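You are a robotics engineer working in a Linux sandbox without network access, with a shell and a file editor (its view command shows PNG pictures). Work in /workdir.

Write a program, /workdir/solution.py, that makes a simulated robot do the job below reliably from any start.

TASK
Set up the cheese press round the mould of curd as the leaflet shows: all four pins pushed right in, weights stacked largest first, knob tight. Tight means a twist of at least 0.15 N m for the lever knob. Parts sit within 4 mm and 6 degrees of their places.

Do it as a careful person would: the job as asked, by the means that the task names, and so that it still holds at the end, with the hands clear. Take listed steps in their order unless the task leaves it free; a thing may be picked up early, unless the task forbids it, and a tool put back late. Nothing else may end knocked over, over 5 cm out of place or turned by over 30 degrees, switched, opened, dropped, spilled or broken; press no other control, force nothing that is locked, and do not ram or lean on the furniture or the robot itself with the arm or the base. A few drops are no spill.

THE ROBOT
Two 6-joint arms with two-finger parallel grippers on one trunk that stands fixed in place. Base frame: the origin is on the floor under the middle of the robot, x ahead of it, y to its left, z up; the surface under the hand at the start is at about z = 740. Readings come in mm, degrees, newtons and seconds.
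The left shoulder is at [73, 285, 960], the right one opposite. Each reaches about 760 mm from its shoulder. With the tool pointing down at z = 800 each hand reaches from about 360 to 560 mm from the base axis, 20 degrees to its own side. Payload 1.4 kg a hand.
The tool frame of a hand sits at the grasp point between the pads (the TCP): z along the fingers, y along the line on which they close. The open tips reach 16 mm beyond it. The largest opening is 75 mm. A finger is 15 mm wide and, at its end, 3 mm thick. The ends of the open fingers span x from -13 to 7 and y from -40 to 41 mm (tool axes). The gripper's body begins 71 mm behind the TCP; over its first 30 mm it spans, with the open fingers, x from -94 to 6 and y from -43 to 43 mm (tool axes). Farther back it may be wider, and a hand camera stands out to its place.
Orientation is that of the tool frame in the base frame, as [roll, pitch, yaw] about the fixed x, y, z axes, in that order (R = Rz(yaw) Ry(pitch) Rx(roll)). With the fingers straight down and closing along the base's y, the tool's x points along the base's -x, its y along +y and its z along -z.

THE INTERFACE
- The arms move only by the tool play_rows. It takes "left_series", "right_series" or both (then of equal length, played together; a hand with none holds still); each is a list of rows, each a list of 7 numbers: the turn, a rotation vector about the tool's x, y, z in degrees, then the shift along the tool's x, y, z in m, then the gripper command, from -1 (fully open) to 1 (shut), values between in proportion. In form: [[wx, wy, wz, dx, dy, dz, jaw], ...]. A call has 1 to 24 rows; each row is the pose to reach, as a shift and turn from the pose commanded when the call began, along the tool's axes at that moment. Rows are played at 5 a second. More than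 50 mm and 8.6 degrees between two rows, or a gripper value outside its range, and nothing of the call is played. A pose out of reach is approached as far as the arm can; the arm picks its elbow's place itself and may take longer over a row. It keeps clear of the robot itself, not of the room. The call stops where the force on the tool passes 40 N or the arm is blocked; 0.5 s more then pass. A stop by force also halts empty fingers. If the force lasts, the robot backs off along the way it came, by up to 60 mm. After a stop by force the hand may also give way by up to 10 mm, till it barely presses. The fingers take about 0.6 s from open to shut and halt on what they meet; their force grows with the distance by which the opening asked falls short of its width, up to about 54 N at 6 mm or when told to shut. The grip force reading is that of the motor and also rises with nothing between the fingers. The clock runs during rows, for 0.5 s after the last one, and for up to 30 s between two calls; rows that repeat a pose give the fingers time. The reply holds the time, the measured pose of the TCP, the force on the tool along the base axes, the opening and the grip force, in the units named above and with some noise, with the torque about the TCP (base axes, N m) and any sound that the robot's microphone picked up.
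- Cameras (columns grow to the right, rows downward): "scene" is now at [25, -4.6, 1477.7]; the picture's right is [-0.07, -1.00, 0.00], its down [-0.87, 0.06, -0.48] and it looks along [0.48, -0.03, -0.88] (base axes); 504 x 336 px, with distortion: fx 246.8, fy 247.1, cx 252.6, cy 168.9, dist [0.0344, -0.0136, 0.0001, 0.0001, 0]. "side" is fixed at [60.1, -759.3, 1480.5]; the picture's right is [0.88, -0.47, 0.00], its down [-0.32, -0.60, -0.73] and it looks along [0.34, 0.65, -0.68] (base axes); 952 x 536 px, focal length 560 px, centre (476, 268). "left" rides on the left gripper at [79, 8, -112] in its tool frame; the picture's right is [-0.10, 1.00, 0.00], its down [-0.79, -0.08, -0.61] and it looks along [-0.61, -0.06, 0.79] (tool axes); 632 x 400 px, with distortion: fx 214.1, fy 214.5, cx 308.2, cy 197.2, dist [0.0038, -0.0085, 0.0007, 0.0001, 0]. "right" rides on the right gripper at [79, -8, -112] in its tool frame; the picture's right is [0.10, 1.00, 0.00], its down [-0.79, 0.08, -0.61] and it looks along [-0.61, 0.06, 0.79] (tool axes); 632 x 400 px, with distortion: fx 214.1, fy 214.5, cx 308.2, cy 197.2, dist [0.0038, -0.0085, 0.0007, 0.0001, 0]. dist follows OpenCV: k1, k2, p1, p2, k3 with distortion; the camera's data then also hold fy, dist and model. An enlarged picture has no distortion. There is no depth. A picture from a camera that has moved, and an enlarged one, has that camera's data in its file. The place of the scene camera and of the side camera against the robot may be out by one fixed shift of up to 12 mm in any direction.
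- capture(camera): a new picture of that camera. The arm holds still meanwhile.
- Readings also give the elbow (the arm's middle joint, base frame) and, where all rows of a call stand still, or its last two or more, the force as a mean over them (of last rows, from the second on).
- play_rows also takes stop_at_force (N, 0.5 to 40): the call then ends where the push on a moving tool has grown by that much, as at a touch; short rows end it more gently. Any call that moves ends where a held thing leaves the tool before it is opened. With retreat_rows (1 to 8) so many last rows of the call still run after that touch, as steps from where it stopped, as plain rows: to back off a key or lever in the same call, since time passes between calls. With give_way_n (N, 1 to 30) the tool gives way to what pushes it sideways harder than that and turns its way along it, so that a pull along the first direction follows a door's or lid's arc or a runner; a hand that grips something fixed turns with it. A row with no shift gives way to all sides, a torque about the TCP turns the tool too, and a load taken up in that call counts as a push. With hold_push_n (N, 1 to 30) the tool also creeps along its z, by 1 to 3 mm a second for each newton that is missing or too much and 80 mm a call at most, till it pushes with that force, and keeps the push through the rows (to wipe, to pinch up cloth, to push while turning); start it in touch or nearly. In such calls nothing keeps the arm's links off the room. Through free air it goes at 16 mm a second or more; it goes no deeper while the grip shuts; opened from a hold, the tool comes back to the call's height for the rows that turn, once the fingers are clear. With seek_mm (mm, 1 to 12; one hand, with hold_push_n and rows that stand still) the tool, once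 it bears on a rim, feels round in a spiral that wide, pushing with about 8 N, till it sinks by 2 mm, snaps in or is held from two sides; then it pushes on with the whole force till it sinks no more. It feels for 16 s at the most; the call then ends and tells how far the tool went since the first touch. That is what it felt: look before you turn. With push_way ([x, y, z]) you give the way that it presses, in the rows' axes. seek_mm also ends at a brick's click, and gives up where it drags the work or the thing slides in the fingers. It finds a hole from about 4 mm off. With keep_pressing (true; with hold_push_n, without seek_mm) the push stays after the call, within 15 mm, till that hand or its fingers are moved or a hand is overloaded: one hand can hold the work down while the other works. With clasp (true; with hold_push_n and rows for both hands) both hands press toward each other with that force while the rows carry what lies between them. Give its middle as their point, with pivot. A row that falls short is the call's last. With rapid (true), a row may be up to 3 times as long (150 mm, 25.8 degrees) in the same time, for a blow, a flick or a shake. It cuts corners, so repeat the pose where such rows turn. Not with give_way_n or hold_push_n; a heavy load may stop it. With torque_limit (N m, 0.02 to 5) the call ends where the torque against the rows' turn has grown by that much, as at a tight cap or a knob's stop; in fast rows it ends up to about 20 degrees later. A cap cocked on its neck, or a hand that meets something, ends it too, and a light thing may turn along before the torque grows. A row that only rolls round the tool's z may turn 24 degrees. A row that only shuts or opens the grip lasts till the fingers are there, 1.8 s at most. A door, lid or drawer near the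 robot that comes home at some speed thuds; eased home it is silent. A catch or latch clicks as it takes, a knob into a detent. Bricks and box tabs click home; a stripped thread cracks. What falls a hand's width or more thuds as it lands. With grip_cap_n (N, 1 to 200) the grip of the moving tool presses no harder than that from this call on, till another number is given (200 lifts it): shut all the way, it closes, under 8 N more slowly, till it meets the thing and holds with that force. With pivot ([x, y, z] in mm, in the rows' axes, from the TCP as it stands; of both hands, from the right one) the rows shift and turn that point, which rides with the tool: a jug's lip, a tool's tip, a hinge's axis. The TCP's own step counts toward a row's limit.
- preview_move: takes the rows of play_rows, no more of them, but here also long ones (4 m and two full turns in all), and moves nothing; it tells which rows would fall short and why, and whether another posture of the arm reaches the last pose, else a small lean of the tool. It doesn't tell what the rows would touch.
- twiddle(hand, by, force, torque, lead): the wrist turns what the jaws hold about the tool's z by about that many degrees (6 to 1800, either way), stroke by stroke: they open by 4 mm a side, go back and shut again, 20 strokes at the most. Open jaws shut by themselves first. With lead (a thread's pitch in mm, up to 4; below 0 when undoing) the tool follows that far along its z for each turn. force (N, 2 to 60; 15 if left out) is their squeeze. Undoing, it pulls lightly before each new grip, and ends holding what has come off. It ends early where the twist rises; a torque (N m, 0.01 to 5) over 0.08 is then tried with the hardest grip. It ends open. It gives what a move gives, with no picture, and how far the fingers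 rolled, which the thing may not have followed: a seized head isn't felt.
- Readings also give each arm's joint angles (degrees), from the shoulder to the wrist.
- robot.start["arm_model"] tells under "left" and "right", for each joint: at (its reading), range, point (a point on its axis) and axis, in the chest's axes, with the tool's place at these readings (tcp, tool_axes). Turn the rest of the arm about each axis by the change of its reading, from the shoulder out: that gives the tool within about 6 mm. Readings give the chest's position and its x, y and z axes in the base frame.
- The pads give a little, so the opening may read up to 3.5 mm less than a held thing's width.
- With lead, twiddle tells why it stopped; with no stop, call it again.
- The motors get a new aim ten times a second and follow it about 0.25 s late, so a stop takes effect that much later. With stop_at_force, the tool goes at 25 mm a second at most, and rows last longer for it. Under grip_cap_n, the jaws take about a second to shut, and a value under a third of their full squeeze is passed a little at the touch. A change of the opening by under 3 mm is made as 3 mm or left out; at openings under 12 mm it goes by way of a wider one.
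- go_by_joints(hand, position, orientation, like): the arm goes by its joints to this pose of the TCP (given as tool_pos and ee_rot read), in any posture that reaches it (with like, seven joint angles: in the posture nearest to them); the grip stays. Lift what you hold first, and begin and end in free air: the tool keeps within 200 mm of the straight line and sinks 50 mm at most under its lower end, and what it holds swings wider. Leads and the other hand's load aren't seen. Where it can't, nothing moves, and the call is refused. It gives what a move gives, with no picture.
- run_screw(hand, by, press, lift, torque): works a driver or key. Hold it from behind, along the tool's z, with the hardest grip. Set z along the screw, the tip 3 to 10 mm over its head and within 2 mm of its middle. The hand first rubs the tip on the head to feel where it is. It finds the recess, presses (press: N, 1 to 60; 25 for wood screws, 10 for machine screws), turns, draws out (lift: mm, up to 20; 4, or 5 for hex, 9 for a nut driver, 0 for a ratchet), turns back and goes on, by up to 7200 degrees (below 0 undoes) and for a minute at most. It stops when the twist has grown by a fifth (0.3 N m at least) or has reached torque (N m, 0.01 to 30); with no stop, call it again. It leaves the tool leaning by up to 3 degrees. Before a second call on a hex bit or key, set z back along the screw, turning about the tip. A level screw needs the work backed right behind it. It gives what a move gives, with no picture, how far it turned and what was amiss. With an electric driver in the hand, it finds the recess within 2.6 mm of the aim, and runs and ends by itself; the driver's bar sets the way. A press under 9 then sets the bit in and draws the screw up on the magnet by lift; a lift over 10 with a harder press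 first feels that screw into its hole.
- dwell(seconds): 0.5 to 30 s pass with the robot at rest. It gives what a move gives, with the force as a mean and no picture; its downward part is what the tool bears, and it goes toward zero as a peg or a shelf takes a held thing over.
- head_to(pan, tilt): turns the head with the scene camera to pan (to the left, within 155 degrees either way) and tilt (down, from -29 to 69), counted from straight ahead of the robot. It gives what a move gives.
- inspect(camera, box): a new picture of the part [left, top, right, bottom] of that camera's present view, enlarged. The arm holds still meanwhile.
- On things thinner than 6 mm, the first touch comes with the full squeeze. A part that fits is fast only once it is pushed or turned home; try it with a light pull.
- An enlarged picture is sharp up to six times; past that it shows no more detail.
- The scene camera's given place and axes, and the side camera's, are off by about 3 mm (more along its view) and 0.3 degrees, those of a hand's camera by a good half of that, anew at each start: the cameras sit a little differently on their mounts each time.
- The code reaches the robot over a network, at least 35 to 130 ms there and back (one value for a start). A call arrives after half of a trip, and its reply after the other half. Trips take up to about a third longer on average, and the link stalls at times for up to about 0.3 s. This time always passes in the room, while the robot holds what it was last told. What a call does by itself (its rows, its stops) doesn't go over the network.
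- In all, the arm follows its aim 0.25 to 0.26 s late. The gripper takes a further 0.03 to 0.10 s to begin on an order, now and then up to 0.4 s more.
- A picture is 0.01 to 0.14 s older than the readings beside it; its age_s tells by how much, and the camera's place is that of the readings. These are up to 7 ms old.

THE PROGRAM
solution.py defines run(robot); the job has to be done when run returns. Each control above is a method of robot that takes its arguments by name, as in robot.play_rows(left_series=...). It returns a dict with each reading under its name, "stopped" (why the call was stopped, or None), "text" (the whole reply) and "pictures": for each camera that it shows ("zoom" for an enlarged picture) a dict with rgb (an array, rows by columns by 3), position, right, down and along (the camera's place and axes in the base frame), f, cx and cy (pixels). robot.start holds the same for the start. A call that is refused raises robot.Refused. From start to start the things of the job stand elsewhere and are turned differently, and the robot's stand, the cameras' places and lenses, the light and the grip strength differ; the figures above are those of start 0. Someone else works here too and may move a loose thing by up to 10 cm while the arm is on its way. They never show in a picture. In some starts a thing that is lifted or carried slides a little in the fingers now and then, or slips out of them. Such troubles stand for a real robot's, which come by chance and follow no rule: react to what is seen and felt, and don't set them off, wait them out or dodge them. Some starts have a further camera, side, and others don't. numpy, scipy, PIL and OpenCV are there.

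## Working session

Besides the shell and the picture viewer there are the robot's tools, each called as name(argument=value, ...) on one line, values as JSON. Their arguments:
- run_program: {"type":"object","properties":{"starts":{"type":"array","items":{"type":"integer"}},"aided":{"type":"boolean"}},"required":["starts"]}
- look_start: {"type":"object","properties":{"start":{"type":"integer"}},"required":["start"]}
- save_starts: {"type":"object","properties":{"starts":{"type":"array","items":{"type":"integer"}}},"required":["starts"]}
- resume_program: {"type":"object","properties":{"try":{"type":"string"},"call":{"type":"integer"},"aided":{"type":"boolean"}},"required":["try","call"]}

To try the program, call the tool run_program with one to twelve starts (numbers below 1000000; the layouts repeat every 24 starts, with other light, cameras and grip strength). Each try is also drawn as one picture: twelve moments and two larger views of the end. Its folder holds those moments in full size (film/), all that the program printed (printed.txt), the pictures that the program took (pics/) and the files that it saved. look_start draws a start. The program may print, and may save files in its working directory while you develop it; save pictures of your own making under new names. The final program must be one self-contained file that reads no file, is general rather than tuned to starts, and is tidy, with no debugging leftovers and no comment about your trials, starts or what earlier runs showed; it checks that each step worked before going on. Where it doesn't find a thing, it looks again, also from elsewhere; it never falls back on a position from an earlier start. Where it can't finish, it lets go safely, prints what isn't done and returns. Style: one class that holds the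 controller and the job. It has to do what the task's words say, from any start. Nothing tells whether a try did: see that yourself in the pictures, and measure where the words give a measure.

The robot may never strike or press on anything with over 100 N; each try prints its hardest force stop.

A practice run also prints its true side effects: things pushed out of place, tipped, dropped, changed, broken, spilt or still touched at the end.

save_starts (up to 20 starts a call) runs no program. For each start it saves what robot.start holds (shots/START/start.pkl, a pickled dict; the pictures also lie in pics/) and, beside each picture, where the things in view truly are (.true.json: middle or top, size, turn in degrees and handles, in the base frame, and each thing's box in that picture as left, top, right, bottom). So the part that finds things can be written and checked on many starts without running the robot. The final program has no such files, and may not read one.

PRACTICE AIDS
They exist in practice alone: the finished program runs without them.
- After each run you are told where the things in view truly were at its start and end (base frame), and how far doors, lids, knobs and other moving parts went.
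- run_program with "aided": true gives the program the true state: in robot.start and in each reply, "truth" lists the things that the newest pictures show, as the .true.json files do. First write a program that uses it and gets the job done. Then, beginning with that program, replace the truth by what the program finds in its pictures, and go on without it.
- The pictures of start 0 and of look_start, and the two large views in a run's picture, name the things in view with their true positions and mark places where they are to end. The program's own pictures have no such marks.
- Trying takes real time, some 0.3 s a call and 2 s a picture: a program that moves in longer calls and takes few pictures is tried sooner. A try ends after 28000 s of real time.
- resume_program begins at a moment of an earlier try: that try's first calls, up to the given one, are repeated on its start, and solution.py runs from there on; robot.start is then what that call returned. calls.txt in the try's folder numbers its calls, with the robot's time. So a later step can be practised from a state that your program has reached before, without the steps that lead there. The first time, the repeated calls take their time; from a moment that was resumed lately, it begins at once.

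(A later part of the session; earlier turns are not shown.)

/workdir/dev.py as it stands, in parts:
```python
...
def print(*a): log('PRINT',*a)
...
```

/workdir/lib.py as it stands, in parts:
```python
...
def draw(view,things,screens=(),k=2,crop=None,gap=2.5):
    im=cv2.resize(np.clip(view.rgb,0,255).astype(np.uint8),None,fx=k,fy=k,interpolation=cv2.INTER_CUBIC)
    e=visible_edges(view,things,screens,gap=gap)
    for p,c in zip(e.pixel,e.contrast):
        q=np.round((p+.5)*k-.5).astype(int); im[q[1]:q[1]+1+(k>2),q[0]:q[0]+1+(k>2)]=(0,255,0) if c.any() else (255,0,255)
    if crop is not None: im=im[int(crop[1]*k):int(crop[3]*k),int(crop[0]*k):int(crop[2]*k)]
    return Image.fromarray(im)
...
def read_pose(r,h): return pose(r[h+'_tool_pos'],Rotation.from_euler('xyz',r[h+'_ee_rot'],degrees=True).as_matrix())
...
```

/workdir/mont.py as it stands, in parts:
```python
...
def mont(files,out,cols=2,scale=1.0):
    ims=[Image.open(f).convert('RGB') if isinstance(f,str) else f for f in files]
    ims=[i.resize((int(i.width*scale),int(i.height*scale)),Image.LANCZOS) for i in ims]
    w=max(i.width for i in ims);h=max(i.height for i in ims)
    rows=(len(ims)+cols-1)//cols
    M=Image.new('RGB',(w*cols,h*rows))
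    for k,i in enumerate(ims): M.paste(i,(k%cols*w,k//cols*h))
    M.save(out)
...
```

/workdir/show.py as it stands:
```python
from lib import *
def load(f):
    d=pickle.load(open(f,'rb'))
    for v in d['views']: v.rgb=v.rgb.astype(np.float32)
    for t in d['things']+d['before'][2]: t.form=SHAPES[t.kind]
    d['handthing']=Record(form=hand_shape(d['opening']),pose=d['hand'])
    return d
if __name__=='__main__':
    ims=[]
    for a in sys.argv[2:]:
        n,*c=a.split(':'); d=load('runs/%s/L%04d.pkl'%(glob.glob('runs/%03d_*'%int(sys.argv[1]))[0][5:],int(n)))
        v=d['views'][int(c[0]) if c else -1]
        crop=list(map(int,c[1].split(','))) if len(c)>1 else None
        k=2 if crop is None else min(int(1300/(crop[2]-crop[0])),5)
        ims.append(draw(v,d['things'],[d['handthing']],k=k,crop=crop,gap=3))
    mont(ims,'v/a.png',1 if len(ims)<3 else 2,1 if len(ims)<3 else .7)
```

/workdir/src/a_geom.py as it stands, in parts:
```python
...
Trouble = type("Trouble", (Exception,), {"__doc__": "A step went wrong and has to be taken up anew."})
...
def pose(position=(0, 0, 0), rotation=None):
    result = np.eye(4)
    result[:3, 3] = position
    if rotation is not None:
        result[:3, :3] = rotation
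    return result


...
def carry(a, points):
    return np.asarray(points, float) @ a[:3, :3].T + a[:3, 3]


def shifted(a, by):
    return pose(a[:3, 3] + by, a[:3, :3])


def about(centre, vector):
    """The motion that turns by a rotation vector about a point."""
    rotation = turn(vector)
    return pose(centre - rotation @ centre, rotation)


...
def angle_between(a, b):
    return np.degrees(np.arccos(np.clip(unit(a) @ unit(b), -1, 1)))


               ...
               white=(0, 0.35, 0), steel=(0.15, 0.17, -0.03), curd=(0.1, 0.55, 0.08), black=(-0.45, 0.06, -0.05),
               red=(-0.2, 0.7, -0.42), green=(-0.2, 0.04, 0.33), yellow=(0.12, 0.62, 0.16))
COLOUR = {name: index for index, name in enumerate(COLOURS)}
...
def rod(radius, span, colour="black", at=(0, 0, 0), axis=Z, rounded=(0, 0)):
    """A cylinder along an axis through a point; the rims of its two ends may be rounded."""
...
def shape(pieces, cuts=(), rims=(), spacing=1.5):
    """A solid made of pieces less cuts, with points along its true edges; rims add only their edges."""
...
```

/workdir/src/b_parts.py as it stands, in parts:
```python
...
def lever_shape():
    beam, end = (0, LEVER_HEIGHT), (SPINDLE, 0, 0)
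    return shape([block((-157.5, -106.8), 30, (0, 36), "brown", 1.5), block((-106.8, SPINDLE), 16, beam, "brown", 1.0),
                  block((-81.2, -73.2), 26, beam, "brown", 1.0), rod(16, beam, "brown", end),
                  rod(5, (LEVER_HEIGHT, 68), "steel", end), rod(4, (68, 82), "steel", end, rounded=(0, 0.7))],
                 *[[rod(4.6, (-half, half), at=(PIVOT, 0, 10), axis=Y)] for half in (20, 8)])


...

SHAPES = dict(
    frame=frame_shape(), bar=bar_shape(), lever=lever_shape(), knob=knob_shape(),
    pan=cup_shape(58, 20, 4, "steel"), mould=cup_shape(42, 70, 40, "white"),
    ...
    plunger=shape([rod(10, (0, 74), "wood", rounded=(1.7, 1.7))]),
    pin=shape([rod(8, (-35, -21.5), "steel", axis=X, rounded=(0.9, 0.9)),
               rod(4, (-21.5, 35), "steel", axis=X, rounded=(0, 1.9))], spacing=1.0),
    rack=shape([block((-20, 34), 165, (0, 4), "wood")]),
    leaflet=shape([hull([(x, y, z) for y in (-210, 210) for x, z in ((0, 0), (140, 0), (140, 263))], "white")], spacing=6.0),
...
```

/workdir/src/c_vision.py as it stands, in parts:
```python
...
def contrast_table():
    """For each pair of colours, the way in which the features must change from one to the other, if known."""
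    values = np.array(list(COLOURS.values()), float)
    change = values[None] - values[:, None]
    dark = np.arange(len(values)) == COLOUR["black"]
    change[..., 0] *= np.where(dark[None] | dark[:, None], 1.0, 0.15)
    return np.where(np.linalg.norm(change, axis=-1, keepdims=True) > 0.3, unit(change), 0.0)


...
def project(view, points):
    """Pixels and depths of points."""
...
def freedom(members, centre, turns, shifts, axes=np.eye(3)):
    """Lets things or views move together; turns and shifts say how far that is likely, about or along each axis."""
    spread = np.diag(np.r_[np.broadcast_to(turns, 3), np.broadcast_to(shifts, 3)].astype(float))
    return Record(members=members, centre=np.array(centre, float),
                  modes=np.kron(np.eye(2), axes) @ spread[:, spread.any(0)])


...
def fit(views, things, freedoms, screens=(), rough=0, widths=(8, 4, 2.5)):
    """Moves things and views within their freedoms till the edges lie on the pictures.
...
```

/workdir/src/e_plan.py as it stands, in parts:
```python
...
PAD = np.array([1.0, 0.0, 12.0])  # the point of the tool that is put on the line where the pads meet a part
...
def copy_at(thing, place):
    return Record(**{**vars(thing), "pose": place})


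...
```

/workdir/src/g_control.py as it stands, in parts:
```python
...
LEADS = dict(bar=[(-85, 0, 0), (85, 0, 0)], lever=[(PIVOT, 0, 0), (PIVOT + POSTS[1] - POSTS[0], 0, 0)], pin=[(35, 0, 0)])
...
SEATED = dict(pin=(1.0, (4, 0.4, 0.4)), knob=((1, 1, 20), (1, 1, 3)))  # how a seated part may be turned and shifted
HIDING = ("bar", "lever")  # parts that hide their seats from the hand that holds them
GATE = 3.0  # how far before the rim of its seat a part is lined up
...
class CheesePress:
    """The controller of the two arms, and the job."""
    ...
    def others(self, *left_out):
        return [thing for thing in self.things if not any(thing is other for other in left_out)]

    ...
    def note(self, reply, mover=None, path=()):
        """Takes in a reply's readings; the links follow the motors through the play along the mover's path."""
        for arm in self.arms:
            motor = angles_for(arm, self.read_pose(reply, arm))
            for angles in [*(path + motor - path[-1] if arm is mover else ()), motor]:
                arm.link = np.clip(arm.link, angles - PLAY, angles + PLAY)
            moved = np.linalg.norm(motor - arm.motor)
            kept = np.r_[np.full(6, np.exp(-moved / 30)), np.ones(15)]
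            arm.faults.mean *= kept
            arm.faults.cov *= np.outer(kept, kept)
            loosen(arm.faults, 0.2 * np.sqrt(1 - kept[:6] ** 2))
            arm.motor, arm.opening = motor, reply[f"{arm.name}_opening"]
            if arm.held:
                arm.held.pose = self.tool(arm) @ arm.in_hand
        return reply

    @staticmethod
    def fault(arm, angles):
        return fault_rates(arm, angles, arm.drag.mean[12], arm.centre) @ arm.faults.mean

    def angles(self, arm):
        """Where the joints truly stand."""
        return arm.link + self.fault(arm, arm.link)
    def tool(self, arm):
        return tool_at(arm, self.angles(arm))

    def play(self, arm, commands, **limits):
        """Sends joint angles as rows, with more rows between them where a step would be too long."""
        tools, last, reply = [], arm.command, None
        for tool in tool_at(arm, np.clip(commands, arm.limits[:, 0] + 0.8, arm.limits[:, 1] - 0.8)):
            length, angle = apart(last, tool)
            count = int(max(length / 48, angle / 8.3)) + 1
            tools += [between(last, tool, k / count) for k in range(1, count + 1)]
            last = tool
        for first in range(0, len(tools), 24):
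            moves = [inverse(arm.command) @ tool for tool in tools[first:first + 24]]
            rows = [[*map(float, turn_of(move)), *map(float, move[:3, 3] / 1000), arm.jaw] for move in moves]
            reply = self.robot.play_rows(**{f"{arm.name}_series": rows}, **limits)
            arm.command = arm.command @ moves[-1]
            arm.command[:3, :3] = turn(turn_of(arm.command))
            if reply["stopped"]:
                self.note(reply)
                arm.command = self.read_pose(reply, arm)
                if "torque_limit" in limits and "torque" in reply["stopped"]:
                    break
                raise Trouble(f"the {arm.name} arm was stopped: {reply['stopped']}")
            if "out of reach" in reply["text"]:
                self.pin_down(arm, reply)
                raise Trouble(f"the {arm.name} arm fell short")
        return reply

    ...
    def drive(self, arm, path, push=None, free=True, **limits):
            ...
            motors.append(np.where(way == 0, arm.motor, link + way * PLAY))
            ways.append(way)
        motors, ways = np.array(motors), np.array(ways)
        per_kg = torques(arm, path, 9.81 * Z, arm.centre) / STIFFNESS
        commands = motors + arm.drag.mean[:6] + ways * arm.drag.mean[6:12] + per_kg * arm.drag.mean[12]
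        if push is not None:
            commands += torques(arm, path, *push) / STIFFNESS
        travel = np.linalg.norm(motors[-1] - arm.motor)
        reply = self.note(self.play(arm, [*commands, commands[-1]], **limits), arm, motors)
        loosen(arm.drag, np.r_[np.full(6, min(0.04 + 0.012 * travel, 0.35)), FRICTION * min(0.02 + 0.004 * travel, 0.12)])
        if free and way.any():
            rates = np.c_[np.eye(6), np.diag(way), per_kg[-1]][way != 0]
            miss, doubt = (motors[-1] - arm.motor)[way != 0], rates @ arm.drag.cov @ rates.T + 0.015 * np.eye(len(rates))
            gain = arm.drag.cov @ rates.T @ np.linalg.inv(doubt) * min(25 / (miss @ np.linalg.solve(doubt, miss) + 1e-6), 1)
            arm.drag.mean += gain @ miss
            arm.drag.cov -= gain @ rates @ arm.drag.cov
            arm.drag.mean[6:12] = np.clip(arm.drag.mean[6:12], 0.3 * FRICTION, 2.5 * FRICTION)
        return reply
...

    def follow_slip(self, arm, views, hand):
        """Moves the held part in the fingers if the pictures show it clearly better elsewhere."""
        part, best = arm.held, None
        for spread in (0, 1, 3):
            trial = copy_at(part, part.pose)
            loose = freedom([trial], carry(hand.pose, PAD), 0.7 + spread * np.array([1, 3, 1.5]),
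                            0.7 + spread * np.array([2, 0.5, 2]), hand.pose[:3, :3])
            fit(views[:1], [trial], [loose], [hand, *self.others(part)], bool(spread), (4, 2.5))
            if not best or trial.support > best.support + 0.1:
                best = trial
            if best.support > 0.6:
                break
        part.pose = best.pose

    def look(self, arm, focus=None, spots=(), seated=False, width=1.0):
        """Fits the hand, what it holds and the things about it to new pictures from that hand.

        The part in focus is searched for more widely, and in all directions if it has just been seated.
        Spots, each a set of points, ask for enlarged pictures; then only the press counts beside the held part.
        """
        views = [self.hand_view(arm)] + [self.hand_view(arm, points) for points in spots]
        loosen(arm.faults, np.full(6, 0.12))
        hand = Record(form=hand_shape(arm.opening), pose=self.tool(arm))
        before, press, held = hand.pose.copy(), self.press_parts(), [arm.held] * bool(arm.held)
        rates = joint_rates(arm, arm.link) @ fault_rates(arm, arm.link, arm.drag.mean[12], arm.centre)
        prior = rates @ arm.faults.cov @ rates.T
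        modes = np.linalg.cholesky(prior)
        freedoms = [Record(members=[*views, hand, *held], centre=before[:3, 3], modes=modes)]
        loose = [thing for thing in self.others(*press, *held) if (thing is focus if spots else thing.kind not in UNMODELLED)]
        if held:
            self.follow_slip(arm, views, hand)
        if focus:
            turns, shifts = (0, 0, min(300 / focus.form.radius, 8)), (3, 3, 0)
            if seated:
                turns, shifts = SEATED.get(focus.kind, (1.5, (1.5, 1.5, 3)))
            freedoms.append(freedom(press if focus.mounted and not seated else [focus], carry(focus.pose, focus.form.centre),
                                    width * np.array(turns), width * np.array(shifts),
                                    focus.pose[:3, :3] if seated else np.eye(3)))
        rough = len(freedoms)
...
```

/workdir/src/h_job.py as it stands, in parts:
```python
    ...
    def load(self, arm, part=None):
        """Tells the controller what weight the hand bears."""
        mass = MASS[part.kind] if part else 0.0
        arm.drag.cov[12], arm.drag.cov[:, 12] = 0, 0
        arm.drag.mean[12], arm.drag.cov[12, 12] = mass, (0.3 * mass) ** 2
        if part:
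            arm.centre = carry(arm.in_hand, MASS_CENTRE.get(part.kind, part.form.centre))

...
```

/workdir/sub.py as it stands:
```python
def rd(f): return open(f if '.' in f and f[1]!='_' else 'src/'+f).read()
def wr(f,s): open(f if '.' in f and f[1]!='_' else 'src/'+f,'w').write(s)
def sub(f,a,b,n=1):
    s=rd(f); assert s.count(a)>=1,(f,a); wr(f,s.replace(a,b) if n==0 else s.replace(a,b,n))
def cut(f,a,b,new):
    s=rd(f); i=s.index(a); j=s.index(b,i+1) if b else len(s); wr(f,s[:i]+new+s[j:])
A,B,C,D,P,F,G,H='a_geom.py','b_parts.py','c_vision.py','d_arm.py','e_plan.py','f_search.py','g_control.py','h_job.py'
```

```bash
cd /workdir && cat > e.py <<'EOF'
from sub import *
sub(G,'''            if reply["stopped"]:
                self.note(reply)
                arm.command = self.read_pose(reply, arm)
                if "torque_limit" in limits and "torque" in reply["stopped"]:
                    break
                raise Trouble(f"the {arm.name} arm was stopped: {reply['stopped']}")
''','''            if reply["stopped"]:
                arm.command = self.read_pose(reply, arm)
                break
''')
sub(G,'''        reply = self.note(self.play(arm, [*commands, commands[-1]], **limits), arm, motors)
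''','''        reply = self.play(arm, [*commands, commands[-1]], **limits)
        self.note(reply, None if reply["stopped"] else arm, motors)
        if free and reply["stopped"]:
            raise Trouble(f"the {arm.name} arm was {reply['stopped']}")
''')
sub(G,'''            if arm.held:
                arm.held.pose = self.tool(arm) @ arm.in_hand
        return reply
''','''            if arm.held:
                arm.held.pose = self.tool(arm) @ arm.in_hand
        for arm in self.arms:
            if arm.held and (arm.opening < 0.35 * arm.width or "left the tool" in str(reply["stopped"])):
                part, arm.held = arm.held, None
                part.strayed = True
                self.load(arm)
                raise Trouble(f"the {part.kind} slipped out of the fingers")
        return reply
''')
EOF
python e.py; grep -h STOPPED runs/035_start34/log.txt runs/034*/log.txt | cut -c1-600 | head -4; grep -h "gripped" runs/*/log.txt | grep -E "pan|mould" | cut -c1-70 | awk '{print $4,$7}' | sort | uniq -c
cat lib.py | head -60
```

```text
[20 219] STOPPED stopped in row 5 (left hand): the held thing left the tool; the commanded pose is now the measured one ["left joints allow a turn about the tool's z of: [30.0, -210.0]", 'stopped in row 5 (left hand): the held thing left the tool; the commanded pose is now the measured one']
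[540 1475] STOPPED time_s: 1107.6
[549 1514] STOPPED time_s: 1118.0
      1 mould 3.3
      2 mould 3.7
      1 mould 3.9
      1 pan 1.4
      1 pan 1.6
      1 pan 1.8
      1 pan 2.2
      1 pan 2.3
      1 pan 2.5
import glob,pickle,sys,os,json
for _f in ('a_geom','b_parts','c_vision','d_arm','e_plan','f_search'): exec(open('/workdir/src/%s.py'%_f).read())
from PIL import Image
from mont import mont
np.set_printoptions(precision=2,suppress=True,linewidth=200)
def draw(view,things,screens=(),k=2,crop=None,gap=2.5):
    im=cv2.resize(np.clip(view.rgb,0,255).astype(np.uint8),None,fx=k,fy=k,interpolation=cv2.INTER_CUBIC)
    e=visible_edges(view,things,screens,gap=gap)
    for p,c in zip(e.pixel,e.contrast):
        q=np.round((p+.5)*k-.5).astype(int); im[q[1]:q[1]+1+(k>2),q[0]:q[0]+1+(k>2)]=(0,255,0) if c.any() else (255,0,255)
    if crop is not None: im=im[int(crop[1]*k):int(crop[3]*k),int(crop[0]*k):int(crop[2]*k)]
    return Image.fromarray(im)
NAMES={'press frame':'frame','whey pan':'pan','cheese mould':'mould','follower disc':'follower','guide bar':'bar','plunger rod':'plunger','press lever':'lever','steel pin':'pin','black weight':'black','red weight':'red','green weight':'green','yellow weight':'yellow','lever knob':'knob'}
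def truth(s):
    T={}
    for f in sorted(glob.glob(f'/workdir/shots/{s%24}/pics/*.true.json')):
        for t in json.load(open(f))['things']: T[(t['name'],tuple(t['centre']))]=t
    return list(T.values())
def true_things(T):
    out=[]
    for t in T:
        n=NAMES[t['name']];c=np.array(t['centre'])
        out.append(Record(name=n,kind=n,form=SHAPES[n],pose=upright(c,t['yaw']+90) if n=='pin' else upright([c[0],c[1],740],t['yaw'])))
    pins=[t for t in out if t.name=='pin']
    if len(pins)==4: out.append(Record(name='rack',kind='rack',form=SHAPES['rack'],pose=pose(np.mean([p.pose[:3,3] for p in pins],0)*[1,1,0]+Z*740,pins[0].pose[:3,:3])))
    return out
def read_pose(r,h): return pose(r[h+'_tool_pos'],Rotation.from_euler('xyz',r[h+'_ee_rot'],degrees=True).as_matrix())
def wire(im,view,thing,k=1,col=(0,255,0)):
    im=np.array(im)
    for pc in thing.form.pieces:
        px=(project(view,carry(thing.pose,pc.corners))[0]+.5)*k-.5
        cv2.polylines(im,[(cv2.convexHull(px.astype(np.float32))*16).astype(np.int32)],True,col,1,cv2.LINE_AA,4)
    return Image.fromarray(im)
def ray(v,px):
    f=(np.array(px,float)-v.middle)/v.focal
    g=f.copy()
    for _ in range(5):
        s=g@g; g=f/(1+v.bend[0]*s+v.bend[1]*s*s)
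    return unit(v.pose[:3,:3]@np.r_[g,1])
def onplane(v,px,z=740):
    r=ray(v,px); e=v.pose[:3,3]; return e+r*(z-e[2])/r[2]
def sideview(s,cam='side'):
    d=pickle.load(open(f'/workdir/shots/{s}/start.pkl','rb'))
    v=make_view(d['pictures'][cam]); th=true_things(truth(s))
    fit([v],th,[freedom([v],v.pose[:3,3],.4,8)],rough=True); return v
ORDER = ("pan", "mould", "follower", "bar", "pin0", "pin1", "plunger", "lever", "pin2", "pin3", *WEIGHTS, "knob")
def true_world(s):
    T=true_things(truth(s)); parts={}; fx=[Record(kind='robot',form=SHAPES['robot'],pose=pose())]; k=0
    for t in T:
        t.mounted=False
        if t.kind=='rack': fx.append(t)
        elif t.kind=='pin': t.name='pin%d'%k; parts[t.name]=t; k+=1
        else: parts[t.name]=t
    return parts,fx
def tilt_of(T): return np.degrees(np.arctan2(-T[2,0],-T[2,2]))
```

```bash
cd /workdir && sed -i 's/arm.opening < 0.35 \* arm.width/arm.opening < 0.2 * arm.width/' src/g_control.py && grep -h -A40 STOPPED runs/034*/log.txt | grep -i -E "stopped|torque" | cut -c1-300 | head -5
cat > t26.py <<'EOF'
from show import *
import time
def slipfit(views,part,hand,others,spread):
    trial=copy_at(part,part.pose)
    loose=freedom([trial],carry(hand.pose,PAD),0.7+spread*np.array([1,3,1.5]),0.7+spread*np.array([2,.5,2]),hand.pose[:3,:3])
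    fit(views,[trial],[loose],[hand,*others],bool(spread),(4,2.5))
    return trial
pitch=lambda p:np.degrees(np.arcsin(p[2,0]))
for f in sorted(glob.glob('runs/035_start32/L*.pkl')+glob.glob('runs/035_start28/L*.pkl')+glob.glob('runs/030_start0/L*.pkl')):
    d=load(f)
    if not (d['held'] or '').startswith('pin') or not d['truth']: continue
    p=[t for t in d['things'] if t.name==d['held']][0]; others=[t for t in d['things'] if t is not p]
    T=[t for t in d['truth'] if 'pin' in t['name']]
    if not T: continue
    t=min(T,key=lambda t:np.linalg.norm(t['centre']-p.pose[:3,3]))
    hand=d['handthing']; s=f[9:-4]+' n%d est %.1f true %.1f'%(len(d['views']),pitch(p.pose),t['tilt'])
    for dp in (0,-8):
        q=copy_at(p,about(carry(hand.pose,PAD),hand.pose[:3,1]*dp)@p.pose)
        s+=' | %.0f:'%pitch(q.pose)
        for sp in (0,1,3):
            r=slipfit(d['views'][::-1],q,hand,others,sp); s+=' %.1f/%.2f'%(pitch(r.pose),r.support)
    print(s)
EOF
OMP_NUM_THREADS=1 python t26.py
```

```text
[540 1475] STOPPED time_s: 1107.6
[540 1475] turn 19 op 31.7 got -50 lag 61.8 off [ 2.  -2.1 -2.1] M [0.04, -0.01, -0.25] op 30.4 grip 17.5 stopped in row 8 (right hand): the torque grew by the amount asked; the commanded pose is now the measured one
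[549 1514] STOPPED time_s: 1118.0
[549 1514] turn 20 op 31.5 got -5 lag 110.4 off [ 1.4 -0.5  0.6] M [-0.03, 0.07, -0.23] op 31.7 grip 18.1 stopped in row 3 (right hand): the torque grew by the amount asked; the commanded pose is now the measured one
start0/L0124 n1 est 0.2 true 90.0 | 0: 0.2/0.57 -0.1/0.59 4.8/0.30 | 8: 8.1/0.44 4.9/0.50 8.9/0.25
start0/L0127 n1 est 1.0 true 90.0 | 1: 1.1/0.59 0.6/0.59 -0.3/0.61 | 9: 8.8/0.42 4.9/0.63 -1.3/0.61
start0/L0130 n2 est 0.3 true 89.0 | 0: 0.6/0.49 2.8/0.58 2.8/0.61 | 8: 7.8/0.40 2.8/0.60 2.8/0.61
start0/L0149 n1 est 0.5 true 91.0 | 1: 0.5/0.64 0.9/0.63 1.6/0.64 | 9: 8.2/0.57 6.2/0.62 5.9/0.61
start0/L0151 n1 est -4.0 true 86.0 | -4: -4.1/0.59 -6.8/0.52 -7.9/0.51 | 4: 3.7/0.43 1.0/0.44 0.2/0.56
start0/L0164 n1 est -3.3 true 86.0 | -3: -3.1/0.51 -0.5/0.46 -6.6/0.36 | 5: 4.6/0.47 4.5/0.46 -3.0/0.31
start0/L0166 n1 est -0.4 true 90.0 | -0: -0.2/0.57 0.0/0.56 1.0/0.60 | 8: 7.5/0.48 3.7/0.54 1.2/0.60
start0/L0169 n2 est 0.5 true 90.0 | 1: 0.5/0.52 3.9/0.54 3.9/0.54 | 9: 7.3/0.41 3.9/0.54 3.9/0.54
start0/L0239 n1 est 1.2 true 91.0 | 1: 1.3/0.71 1.9/0.72 2.7/0.75 | 9: 8.9/0.59 6.2/0.65 5.6/0.46
start0/L0241 n1 est -4.4 true 86.0 | -4: -4.6/0.55 -7.0/0.46 1.6/0.41 | 4: 3.4/0.43 2.1/0.43 1.9/0.47
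start0/L0268 n1 est -4.5 true 86.0 | -5: -4.6/0.58 -5.2/0.61 -5.7/0.26 | 3: 3.4/0.47 1.2/0.51 2.0/0.23
start0/L0270 n1 est -0.3 true 90.0 | -0: -0.2/0.47 -1.5/0.52 -3.8/0.43 | 8: 7.8/0.44 5.2/0.47 10.0/0.17
start0/L0273 n2 est -0.3 true 90.0 | -0: -0.3/0.55 -0.2/0.52 -0.3/0.54 | 8: 6.9/0.29 0.8/0.54 -0.2/0.54
start0/L0295 n1 est 2.4 true 90.0 | 2: 2.4/0.67 2.5/0.67 2.9/0.68 | 10: 10.1/0.51 3.4/0.68 3.2/0.68
start0/L0297 n1 est -3.9 true 84.0 | -4: -4.0/0.62 -7.6/0.46 -9.4/0.49 | 4: 3.9/0.44 0.9/0.39 0.2/0.54
start0/L0310 n1 est -4.4 true 86.0 | -4: -4.7/0.66 -4.8/0.64 -4.2/0.65 | 4: 3.5/0.51 1.0/0.54 -11.2/0.26
start0/L0312 n1 est -0.5 true 90.0 | -1: -0.5/0.71 -0.6/0.64 -0.7/0.68 | 7: 7.1/0.41 -0.2/0.65 -0.6/0.65
start0/L0315 n2 est -0.3 true 91.0 | -0: -0.2/0.69 -0.1/0.72 -0.0/0.73 | 8: 7.2/0.38 -0.0/0.72 -0.0/0.73
start28/L0148 n1 est -0.0 true 90.0 | -0: 0.1/0.61 0.9/0.15 -12.7/0.39 | 8: 7.6/0.43 6.1/0.57 15.0/0.33
start28/L0151 n1 est 5.3 true 91.0 | 5: 5.3/0.71 5.3/0.72 5.3/0.70 | 13: 13.0/0.46 5.8/0.70 5.3/0.71
start28/L0154 n2 est 1.0 true 87.0 | 1: 1.4/0.45 1.1/0.47 1.3/0.46 | 9: 8.2/0.27 1.8/0.45 1.5/0.46
start32/L0143 n1 est 0.2 true 90.0 | 0: 0.3/0.51 0.4/0.56 3.9/0.38 | 8: 8.0/0.45 7.1/0.49 7.7/0.28
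start32/L0145 n1 est -5.1 true 85.0 | -5: -5.2/0.58 -6.7/0.38 -8.3/0.57 | 3: 2.8/0.43 0.8/0.32 -5.1/0.55
start32/L0162 n1 est -5.8 true 84.0 | -6: -5.8/0.62 -5.5/0.67 -6.0/0.56 | 2: 2.1/0.50 1.4/0.28 -4.8/0.41
start32/L0164 n1 est 1.6 true 91.0 | 2: 1.8/0.53 2.5/0.50 6.1/0.46 | 10: 9.5/0.43 7.1/0.49 7.0/0.46
start32/L0167 n2 est -1.6 true 87.0 | -2: -1.6/0.59 -2.7/0.56 -2.8/0.55 | 6: 5.5/0.28 -2.4/0.58 -2.7/0.55
start32/L0188 n1 est -0.2 true 90.0 | -0: -0.2/0.58 0.7/0.67 -6.2/0.55 | 8: 7.5/0.53 4.7/0.59 3.7/0.62
start32/L0190 n1 est -4.1 true 86.0 | -4: -4.2/0.63 -4.6/0.64 -9.1/0.51 | 4: 3.7/0.47 1.3/0.41 -7.6/0.55
start32/L0205 n1 est -19.9 true 84.0 | -20: -19.9/0.58 -20.8/0.66 -24.7/0.76 | -12: -12.0/0.41 -12.7/0.37 -19.7/0.49
start32/L0207 n1 est 13.6 true 104.0 | 14: 13.7/0.53 15.7/0.62 16.1/0.69 | 22: 21.4/0.44 20.8/0.57 15.7/0.65
start32/L0210 n2 est 0.5 true 90.0 | 1: 0.6/0.47 0.0/0.53 -0.0/0.53 | 9: 8.3/0.20 0.0/0.51 -0.1/0.50
start32/L0278 n1 est 0.2 true 90.0 | 0: 0.4/0.62 1.3/0.68 2.4/0.65 | 8: 8.1/0.51 1.9/0.69 2.5/0.65
start32/L0280 n1 est -4.3 true 85.0 | -4: -4.4/0.58 -7.3/0.52 -0.1/0.56 | 4: 3.4/0.46 1.3/0.53 0.4/0.55
start32/L0295 n1 est -3.8 true 86.0 | -4: -3.8/0.53 -3.6/0.52 -10.6/0.28 | 4: 4.1/0.43 1.5/0.48 1.8/0.24
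start32/L0297 n1 est 0.5 true 90.0 | 0: 0.5/0.60 0.3/0.60 -0.4/0.27 | 8: 8.2/0.44 4.0/0.59 4.2/0.61
start32/L0300 n2 est -2.1 true 88.0 | -2: -2.2/0.56 -2.5/0.61 -2.5/0.62 | 6: 4.7/0.37 -2.6/0.61 -2.6/0.62
start32/L0319 n1 est -1.3 true 89.0 | -1: -1.6/0.58 -1.7/0.61 -4.7/0.60 | 7: 6.5/0.52 1.4/0.62 2.2/0.65
start32/L0321 n1 est -9.2 true 86.0 | -9: -9.2/0.65 -9.2/0.68 -8.9/0.56 | -1: -1.3/0.63 -2.5/0.62 2.1/0.50
start32/L0334 n1 est -4.3 true 86.0 | -4: -4.5/0.57 -4.5/0.59 -5.6/0.20 | 4: 3.5/0.47 -4.0/0.60 -1.5/0.20
start32/L0336 n1 est -1.2 true 89.0 | -1: -1.2/0.60 -1.0/0.63 -0.6/0.68 | 7: 6.5/0.48 -0.6/0.62 -0.7/0.68
start32/L0339 n2 est 1.7 true 90.0 | 2: 1.8/0.67 -0.5/0.67 -0.5/0.68 | 10: 9.0/0.33 1.9/0.68 -0.5/0.67
```

```bash
cd /workdir && cat > e.py <<'EOF'
from sub import *
cut(G,'    def follow_slip(','    def look(','''    def follow_slip(self, part, views, hand):
        """Moves the held part in the fingers if the pictures show it clearly better elsewhere."""
        best, around = Record(merit=-1), [hand, *self.others(part)]
        for turns, shifts, handicap in SLIPS:
            handicap *= 1 if len(views) > 1 else 2
            if best.merit < 0.8 - handicap:
                trial = copy_at(part, part.pose)
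                loose = freedom([trial], carry(hand.pose, PAD), turns, shifts, hand.pose[:3, :3])
                fit(views[::-1], [trial], [loose], around, handicap > 0, (4, 2.5))
                trial.merit = trial.support - handicap
                best = trial if trial.merit > best.merit else best
        part.pose = best.pose

''')
sub(G,'self.follow_slip(arm, views, hand)','self.follow_slip(arm.held, views, hand)')
sub(G,'HIDING = (','''# The ways in which a held part may have moved: turns and shifts in tool axes, and how much better each has to fit.
SLIPS = ((0.5, 0.5, 0), (0.3, (4, 0.7, 4), 0.06), ((1, 7, 2), 0.3, 0.06), ((3.7, 9.7, 5.2), (6.7, 2.2, 6.7), 0.16))
HIDING = (''')
EOF
python e.py; cat > t27.py <<'EOF'
from show import *
exec(open('src/g_control.py').read())
import time
kinds=sys.argv[1].split(',')
res={}
for f in sorted(glob.glob('runs/035_start32/L*.pkl')+glob.glob('runs/035_start28/L*.pkl')+glob.glob('runs/030_start0/L*.pkl')):
    d=load(f)
    if not d['held']: continue
    p=[t for t in d['things'] if t.name==d['held']][0]
    if p.kind not in kinds or f[9:-4] in('start28/L0151','start28/L0154','start32/L0205','start32/L0207','start32/L0321'): continue
    job=CheesePress.__new__(CheesePress); job.parts={}; job.fixtures=d['things']
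    hand=d['handthing']; P0=p.pose.copy(); L=np.array(LEADS.get(p.kind,[(0,0,0)]),float)
    views=d['views'][1:] if len(d['views'])==4 else d['views']
    for name,m in dict(none=np.eye(4),down3=pose(Z*3),z5=pose(hand.pose[:3,2]*-5),x4=pose(hand.pose[:3,0]*4),piv5=about(carry(hand.pose,PAD),hand.pose[:3,1]*5),both=shifted(about(carry(hand.pose,PAD),hand.pose[:3,1]*-7),Z*6)).items():
        p.pose=m@P0; t0=time.time(); job.follow_slip(p,views,hand)
        res.setdefault((name,len(views)>1),[]).append((np.linalg.norm(carry(p.pose,L)-carry(P0,L),axis=1).max(),angle_between(p.pose[:3,0 if p.kind=='pin' else 2],P0[:3,0 if p.kind=='pin' else 2]),time.time()-t0))
for k,v in res.items():
    v=np.array(v); print(k,len(v),'lead err med %.1f p80 %.1f max %.1f'%(np.median(v[:,0]),np.percentile(v[:,0],80),v[:,0].max()),'ang med %.1f p80 %.1f max %.1f'%(np.median(v[:,1]),np.percentile(v[:,1],80),v[:,1].max()),'t %.2f'%v[:,2].mean())
EOF
(OMP_NUM_THREADS=1 python t27.py pin > o1.txt &  OMP_NUM_THREADS=1 python t27.py pan,mould,follower,bar,plunger,lever,black,red,green,yellow,knob > o2.txt; wait); cat o1.txt; echo; cat o2.txt
```

```text
('none', False) 28 lead err med 0.1 p80 0.2 max 0.4 ang med 0.1 p80 0.2 max 0.3 t 0.10
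('down3', False) 28 lead err med 2.1 p80 2.8 max 14.3 ang med 0.1 p80 0.3 max 16.9 t 0.06
('z5', False) 28 lead err med 1.4 p80 4.4 max 14.7 ang med 0.1 p80 0.1 max 12.2 t 0.06
('x4', False) 28 lead err med 1.1 p80 2.0 max 14.7 ang med 0.1 p80 0.1 max 10.9 t 0.07
('piv5', False) 28 lead err med 5.7 p80 5.9 max 6.0 ang med 4.9 p80 5.0 max 5.1 t 0.05
('both', False) 28 lead err med 9.0 p80 12.1 max 21.8 ang med 7.0 p80 7.0 max 7.1 t 0.08
('none', True) 8 lead err med 0.1 p80 0.5 max 0.6 ang med 0.0 p80 0.1 max 0.2 t 0.25
('down3', True) 8 lead err med 1.7 p80 3.2 max 5.0 ang med 0.1 p80 0.2 max 0.5 t 0.18
('z5', True) 8 lead err med 1.7 p80 3.3 max 5.3 ang med 0.1 p80 0.2 max 0.5 t 0.19
('x4', True) 8 lead err med 1.6 p80 3.6 max 5.0 ang med 0.2 p80 0.3 max 0.5 t 0.21
('piv5', True) 8 lead err med 0.3 p80 3.1 max 5.3 ang med 0.1 p80 2.8 max 4.7 t 0.19
('both', True) 8 lead err med 1.9 p80 4.2 max 5.8 ang med 0.8 p80 2.0 max 3.5 t 0.20

('none', False) 46 lead err med 0.1 p80 0.2 max 0.5 ang med 0.0 p80 0.1 max 0.2 t 0.11
('down3', False) 46 lead err med 0.5 p80 1.5 max 3.4 ang med 0.1 p80 0.2 max 9.3 t 0.15
('z5', False) 46 lead err med 0.4 p80 1.7 max 4.2 ang med 0.1 p80 0.2 max 1.4 t 0.15
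('x4', False) 46 lead err med 0.2 p80 0.8 max 3.2 ang med 0.0 p80 0.1 max 0.5 t 0.16
('piv5', False) 46 lead err med 0.1 p80 0.2 max 5.2 ang med 0.1 p80 0.3 max 4.8 t 0.17
('both', False) 46 lead err med 1.6 p80 4.8 max 15.3 ang med 0.6 p80 6.9 max 9.0 t 0.23
('none', True) 21 lead err med 0.2 p80 0.4 max 0.7 ang med 0.1 p80 0.1 max 0.7 t 0.39
('down3', True) 21 lead err med 0.3 p80 0.8 max 1.1 ang med 0.1 p80 0.2 max 0.7 t 0.38
('z5', True) 21 lead err med 0.3 p80 0.8 max 1.3 ang med 0.1 p80 0.2 max 0.7 t 0.37
('x4', True) 21 lead err med 0.2 p80 0.9 max 3.2 ang med 0.1 p80 0.2 max 0.8 t 0.37
('piv5', True) 21 lead err med 0.1 p80 0.3 max 1.7 ang med 0.1 p80 0.1 max 4.1 t 0.38
('both', True) 21 lead err med 0.5 p80 1.2 max 13.3 ang med 0.1 p80 0.7 max 6.9 t 0.43
```

```bash
cd /workdir && sed -i "s/np.linalg.norm(carry(p.pose,L)-carry(P0,L),axis=1).max()/np.linalg.norm(((carry(p.pose,L)-carry(P0,L))@P0[:3,:3])[:,1:] if p.kind=='pin' else carry(p.pose,L)-carry(P0,L),axis=1).max()/" t27.py && OMP_NUM_THREADS=1 python t27.py pin; python - <<'EOF'
from show import *
ims=[]
for f in ['runs/035_start32/L0167.pkl','runs/035_start32/L0210.pkl','runs/030_start0/L0130.pkl','runs/030_start0/L0169.pkl','runs/035_start28/L0154.pkl']:
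    d=load(f); p=[t for t in d['things'] if t.name==d['held']][0]
    v=d['views'][-1]; c=project(v,carry(p.pose,(5,0,0)))[0]
    ims.append(draw(v,d['things'],[d['handthing']],k=2,crop=[c[0]-75,max(c[1]-110,0),c[0]+75,max(c[1]-110,0)+260],gap=3))
mont(ims,'v/a.png',5,1)
EOF
```

```text
('none', False) 28 lead err med 0.1 p80 0.2 max 0.3 ang med 0.1 p80 0.2 max 0.3 t 0.11
('down3', False) 28 lead err med 1.8 p80 2.7 max 14.2 ang med 0.1 p80 0.3 max 16.9 t 0.06
('z5', False) 28 lead err med 0.9 p80 3.7 max 14.7 ang med 0.1 p80 0.1 max 12.2 t 0.07
('x4', False) 28 lead err med 0.6 p80 1.2 max 14.6 ang med 0.1 p80 0.1 max 10.9 t 0.07
('piv5', False) 28 lead err med 5.7 p80 5.9 max 6.0 ang med 4.9 p80 5.0 max 5.1 t 0.06
('both', False) 28 lead err med 8.8 p80 11.7 max 21.8 ang med 7.0 p80 7.0 max 7.1 t 0.08
('none', True) 8 lead err med 0.1 p80 0.2 max 0.3 ang med 0.0 p80 0.1 max 0.2 t 0.26
('down3', True) 8 lead err med 0.5 p80 1.1 max 1.9 ang med 0.1 p80 0.2 max 0.5 t 0.19
('z5', True) 8 lead err med 0.5 p80 1.1 max 2.0 ang med 0.1 p80 0.2 max 0.5 t 0.20
('x4', True) 8 lead err med 0.6 p80 1.1 max 1.9 ang med 0.2 p80 0.3 max 0.5 t 0.23
('piv5', True) 8 lead err med 0.1 p80 3.1 max 5.2 ang med 0.1 p80 2.8 max 4.7 t 0.20
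('both', True) 8 lead err med 0.5 p80 2.8 max 4.0 ang med 0.8 p80 2.0 max 3.5 t 0.22
```

View /workdir/v/a.png

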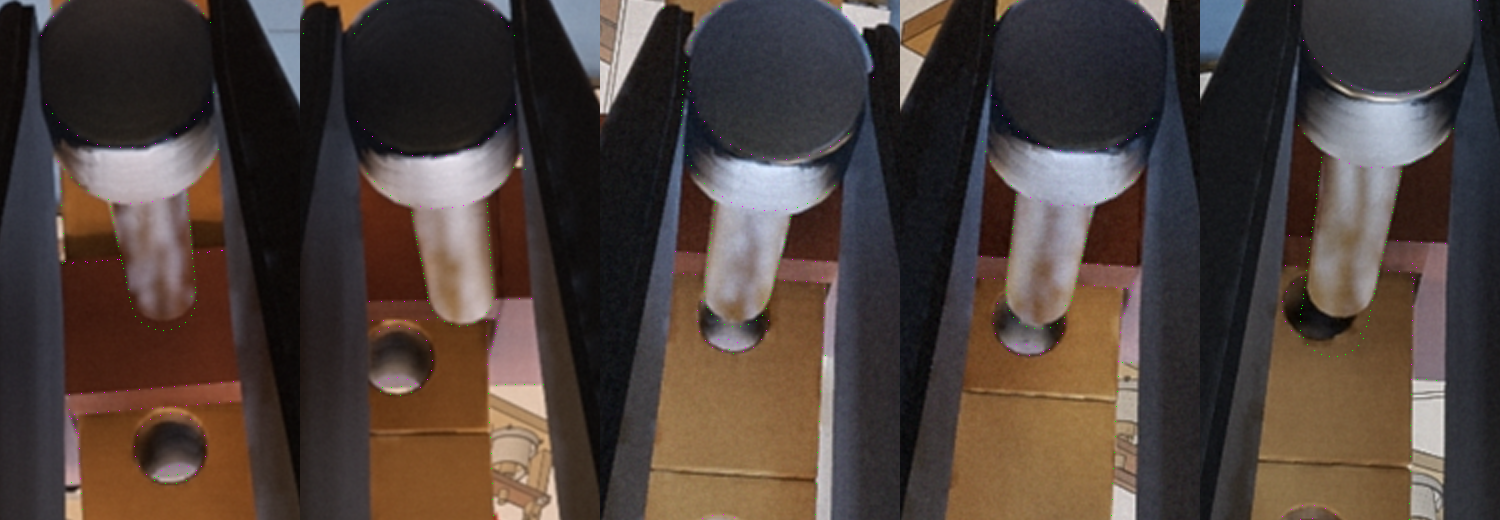

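```bash
cd /workdir && cat > e.py <<'EOF'
from sub import *
sub(B,'''SHAPES = dict(
''','''def pin_shape():
    """The tip's edge is counted several times over, as it tells more than the long sides."""
    form = shape([rod(8, (-35, -21.5), "steel", axis=X, rounded=(0.9, 0.9)),
                  rod(4, (-21.5, 35), "steel", axis=X, rounded=(0, 1.9))], spacing=1.0)
    form.edges = np.repeat(form.edges, np.where(form.edges[:, 0] > 30, 5, 1), axis=0)
    return form


SHAPES = dict(
''')
cut(B,'    pin=shape([rod(8','    rack=shape','')
sub(B,'lever=lever_shape(), knob','lever=lever_shape(), pin=pin_shape(), knob')
EOF
python e.py; OMP_NUM_THREADS=1 python t27.py pin;  cat > t28.py <<'EOF'
from show import *
exec(open('src/g_control.py').read())
ims=[]
for f in ['runs/035_start32/L%04d.pkl'%k for k in (167,210,300,339)]+['runs/030_start0/L%04d.pkl'%k for k in (130,169,273,315)]+['runs/035_start28/L0154.pkl']:
    d=load(f); p=[t for t in d['things'] if t.name==d['held']][0]
    job=CheesePress.__new__(CheesePress); job.parts={}; job.fixtures=d['things']; P0=p.pose
    job.follow_slip(p,d['views'],d['handthing'])
    fit(d['views'],[p],[freedom([p],carry(d['hand'],PAD),.5,.5)],[d['handthing']]+[t for t in d['things'] if t is not p],0,(6,4,2.5))
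    t=min([t for t in d['truth'] if 'pin' in t['name']],key=lambda t:np.linalg.norm(t['centre']-p.pose[:3,3]))
    print(f,'pitch %.1f -> %.1f true %.0f'%(np.degrees(np.arcsin(P0[2,0])),np.degrees(np.arcsin(p.pose[2,0])),t['tilt']-90),'tip',(carry(p.pose,(35,0,0))-carry(P0,(35,0,0)))@P0[:3,:3],'sup %.2f'%p.support)
    v=d['views'][-1]; c=project(v,carry(p.pose,(5,0,0)))[0]
    ims.append(draw(v,d['things'],[d['handthing']],k=2,crop=[c[0]-45,max(c[1]-70,0),c[0]+45,max(c[1]-70,0)+160],gap=3))
mont(ims,'v/a.png',9,1)
EOF
OMP_NUM_THREADS=1 python t28.py
```

```text
('none', False) 28 lead err med 0.3 p80 0.4 max 3.9 ang med 0.2 p80 0.3 max 3.3 t 0.13
('down3', False) 28 lead err med 1.0 p80 1.4 max 20.2 ang med 0.7 p80 0.9 max 15.3 t 0.09
('z5', False) 28 lead err med 0.7 p80 1.1 max 4.9 ang med 0.1 p80 0.1 max 0.8 t 0.10
('x4', False) 28 lead err med 0.7 p80 1.3 max 13.8 ang med 0.1 p80 0.1 max 10.7 t 0.10
('piv5', False) 28 lead err med 5.6 p80 6.0 max 6.1 ang med 4.8 p80 5.1 max 5.2 t 0.09
('both', False) 28 lead err med 7.9 p80 13.0 max 22.1 ang med 6.9 p80 7.0 max 7.1 t 0.12
('none', True) 8 lead err med 0.2 p80 2.2 max 3.9 ang med 0.2 p80 1.9 max 3.5 t 0.42
('down3', True) 8 lead err med 0.7 p80 2.9 max 5.0 ang med 0.4 p80 1.3 max 3.4 t 0.33
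('z5', True) 8 lead err med 0.7 p80 3.2 max 4.4 ang med 0.5 p80 0.9 max 1.9 t 0.34
('x4', True) 8 lead err med 0.7 p80 2.9 max 4.0 ang med 0.4 p80 1.9 max 3.5 t 0.34
('piv5', True) 8 lead err med 0.2 p80 2.6 max 3.9 ang med 0.2 p80 2.2 max 3.5 t 0.32
('both', True) 8 lead err med 3.7 p80 11.2 max 19.7 ang med 1.8 p80 5.4 max 11.5 t 0.33
runs/035_start32/L0167.pkl pitch -1.6 -> -2.7 true -3 tip [-0.73  0.06 -1.  ] sup 0.51
runs/035_start32/L0210.pkl pitch 0.5 -> 0.5 true 0 tip [-0.09  0.06  0.02] sup 0.45
runs/035_start32/L0300.pkl pitch -2.1 -> -2.3 true -2 tip [ 0.07  0.14 -0.19] sup 0.55
runs/035_start32/L0339.pkl pitch 1.7 -> 1.7 true 0 tip [ 0.15  0.1  -0.09] sup 0.58
runs/030_start0/L0130.pkl pitch 0.3 -> 3.2 true -1 tip [-0.56 -0.33  3.57] sup 0.63
runs/030_start0/L0169.pkl pitch 0.5 -> 3.8 true 0 tip [-0.39 -1.05  3.74] sup 0.63
runs/030_start0/L0273.pkl pitch -0.3 -> -0.4 true 0 tip [ 0.28 -0.16 -0.24] sup 0.45
runs/030_start0/L0315.pkl pitch -0.3 -> -0.2 true 1 tip [ 0.97  0.02 -0.29] sup 0.65
runs/035_start28/L0154.pkl pitch 1.0 -> -1.0 true -3 tip [-0.1  -1.87 -2.11] sup 0.49
```

View /workdir/v/a.png

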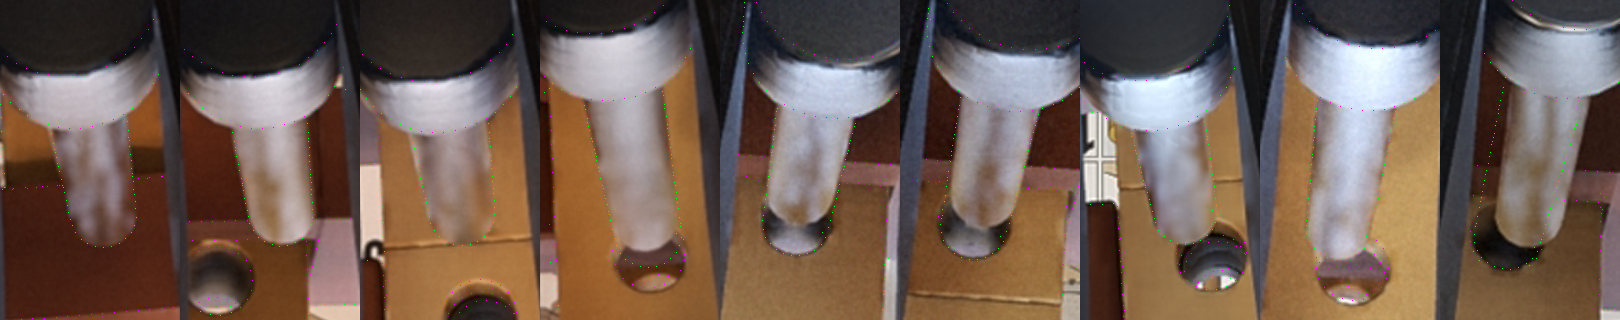

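```bash
cd /workdir && cat > e.py <<'EOF'
from sub import *
sub(A,'''yellow=(0.12, 0.62, 0.16))''','''yellow=(0.12, 0.62, 0.16),
               shiny=(0.15, 0.17, -0.03))''')
sub(B,'rod(4, (-21.5, 35), "steel", axis=X, rounded=(0, 1.9))','rod(4, (-21.5, 35), "shiny", axis=X, rounded=(0, 1.9))')
sub(C,'''    return np.where(np.linalg.norm(change, axis=-1''','''    shiny, woods = COLOUR["shiny"], [COLOUR["wood"], COLOUR["brown"]]
    change[woods, shiny, 0], change[shiny, woods, 0] = 0.7, -0.7
    return np.where(np.linalg.norm(change, axis=-1''')
EOF
python e.py; (OMP_NUM_THREADS=1 python t27.py pin > o1.txt & OMP_NUM_THREADS=1 python t28.py; wait); cat o1.txt
```

```text
runs/035_start32/L0167.pkl pitch -1.6 -> -2.8 true -3 tip [-0.7   0.05 -1.1 ] sup 0.66
runs/035_start32/L0210.pkl pitch 0.5 -> 0.4 true 0 tip [-0.37  0.18 -0.06] sup 0.73
runs/035_start32/L0300.pkl pitch -2.1 -> -2.2 true -2 tip [-0.08 -0.07 -0.02] sup 0.49
runs/035_start32/L0339.pkl pitch 1.7 -> -0.2 true 0 tip [-0.03 -0.32 -2.18] sup 0.55
runs/030_start0/L0130.pkl pitch 0.3 -> -0.1 true -1 tip [-0.23 -0.04 -0.41] sup 0.63
runs/030_start0/L0169.pkl pitch 0.5 -> -0.0 true 0 tip [-0.84 -0.09 -0.22] sup 0.68
runs/030_start0/L0273.pkl pitch -0.3 -> -0.4 true 0 tip [ 0.3  -0.19 -0.25] sup 0.49
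runs/030_start0/L0315.pkl pitch -0.3 -> -0.1 true 1 tip [ 0.93  0.13 -0.2 ] sup 0.60
runs/035_start28/L0154.pkl pitch 1.0 -> -3.8 true -3 tip [-0.61  0.67 -4.97] sup 0.76
('none', False) 28 lead err med 0.3 p80 0.5 max 3.2 ang med 0.2 p80 0.4 max 2.6 t 0.12
('down3', False) 28 lead err med 0.9 p80 1.2 max 20.2 ang med 0.7 p80 0.9 max 15.3 t 0.09
('z5', False) 28 lead err med 0.7 p80 1.2 max 4.0 ang med 0.1 p80 0.2 max 1.1 t 0.09
('x4', False) 28 lead err med 0.8 p80 1.3 max 17.9 ang med 0.1 p80 0.1 max 14.6 t 0.09
('piv5', False) 28 lead err med 5.5 p80 5.9 max 6.8 ang med 4.8 p80 5.1 max 5.4 t 0.08
('both', False) 28 lead err med 7.1 p80 13.0 max 22.1 ang med 6.9 p80 7.0 max 7.1 t 0.10
('none', True) 8 lead err med 0.3 p80 0.9 max 2.2 ang med 0.3 p80 0.9 max 1.9 t 0.34
('down3', True) 8 lead err med 0.5 p80 1.1 max 4.2 ang med 0.5 p80 0.8 max 1.1 t 0.27
('z5', True) 8 lead err med 0.5 p80 1.1 max 4.2 ang med 0.5 p80 0.8 max 1.1 t 0.28
('x4', True) 8 lead err med 0.5 p80 1.1 max 4.2 ang med 0.5 p80 0.8 max 1.1 t 0.31
('piv5', True) 8 lead err med 0.4 p80 1.5 max 2.2 ang med 0.4 p80 1.3 max 1.9 t 0.28
('both', True) 8 lead err med 0.7 p80 1.2 max 2.8 ang med 1.1 p80 3.9 max 6.7 t 0.32
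```

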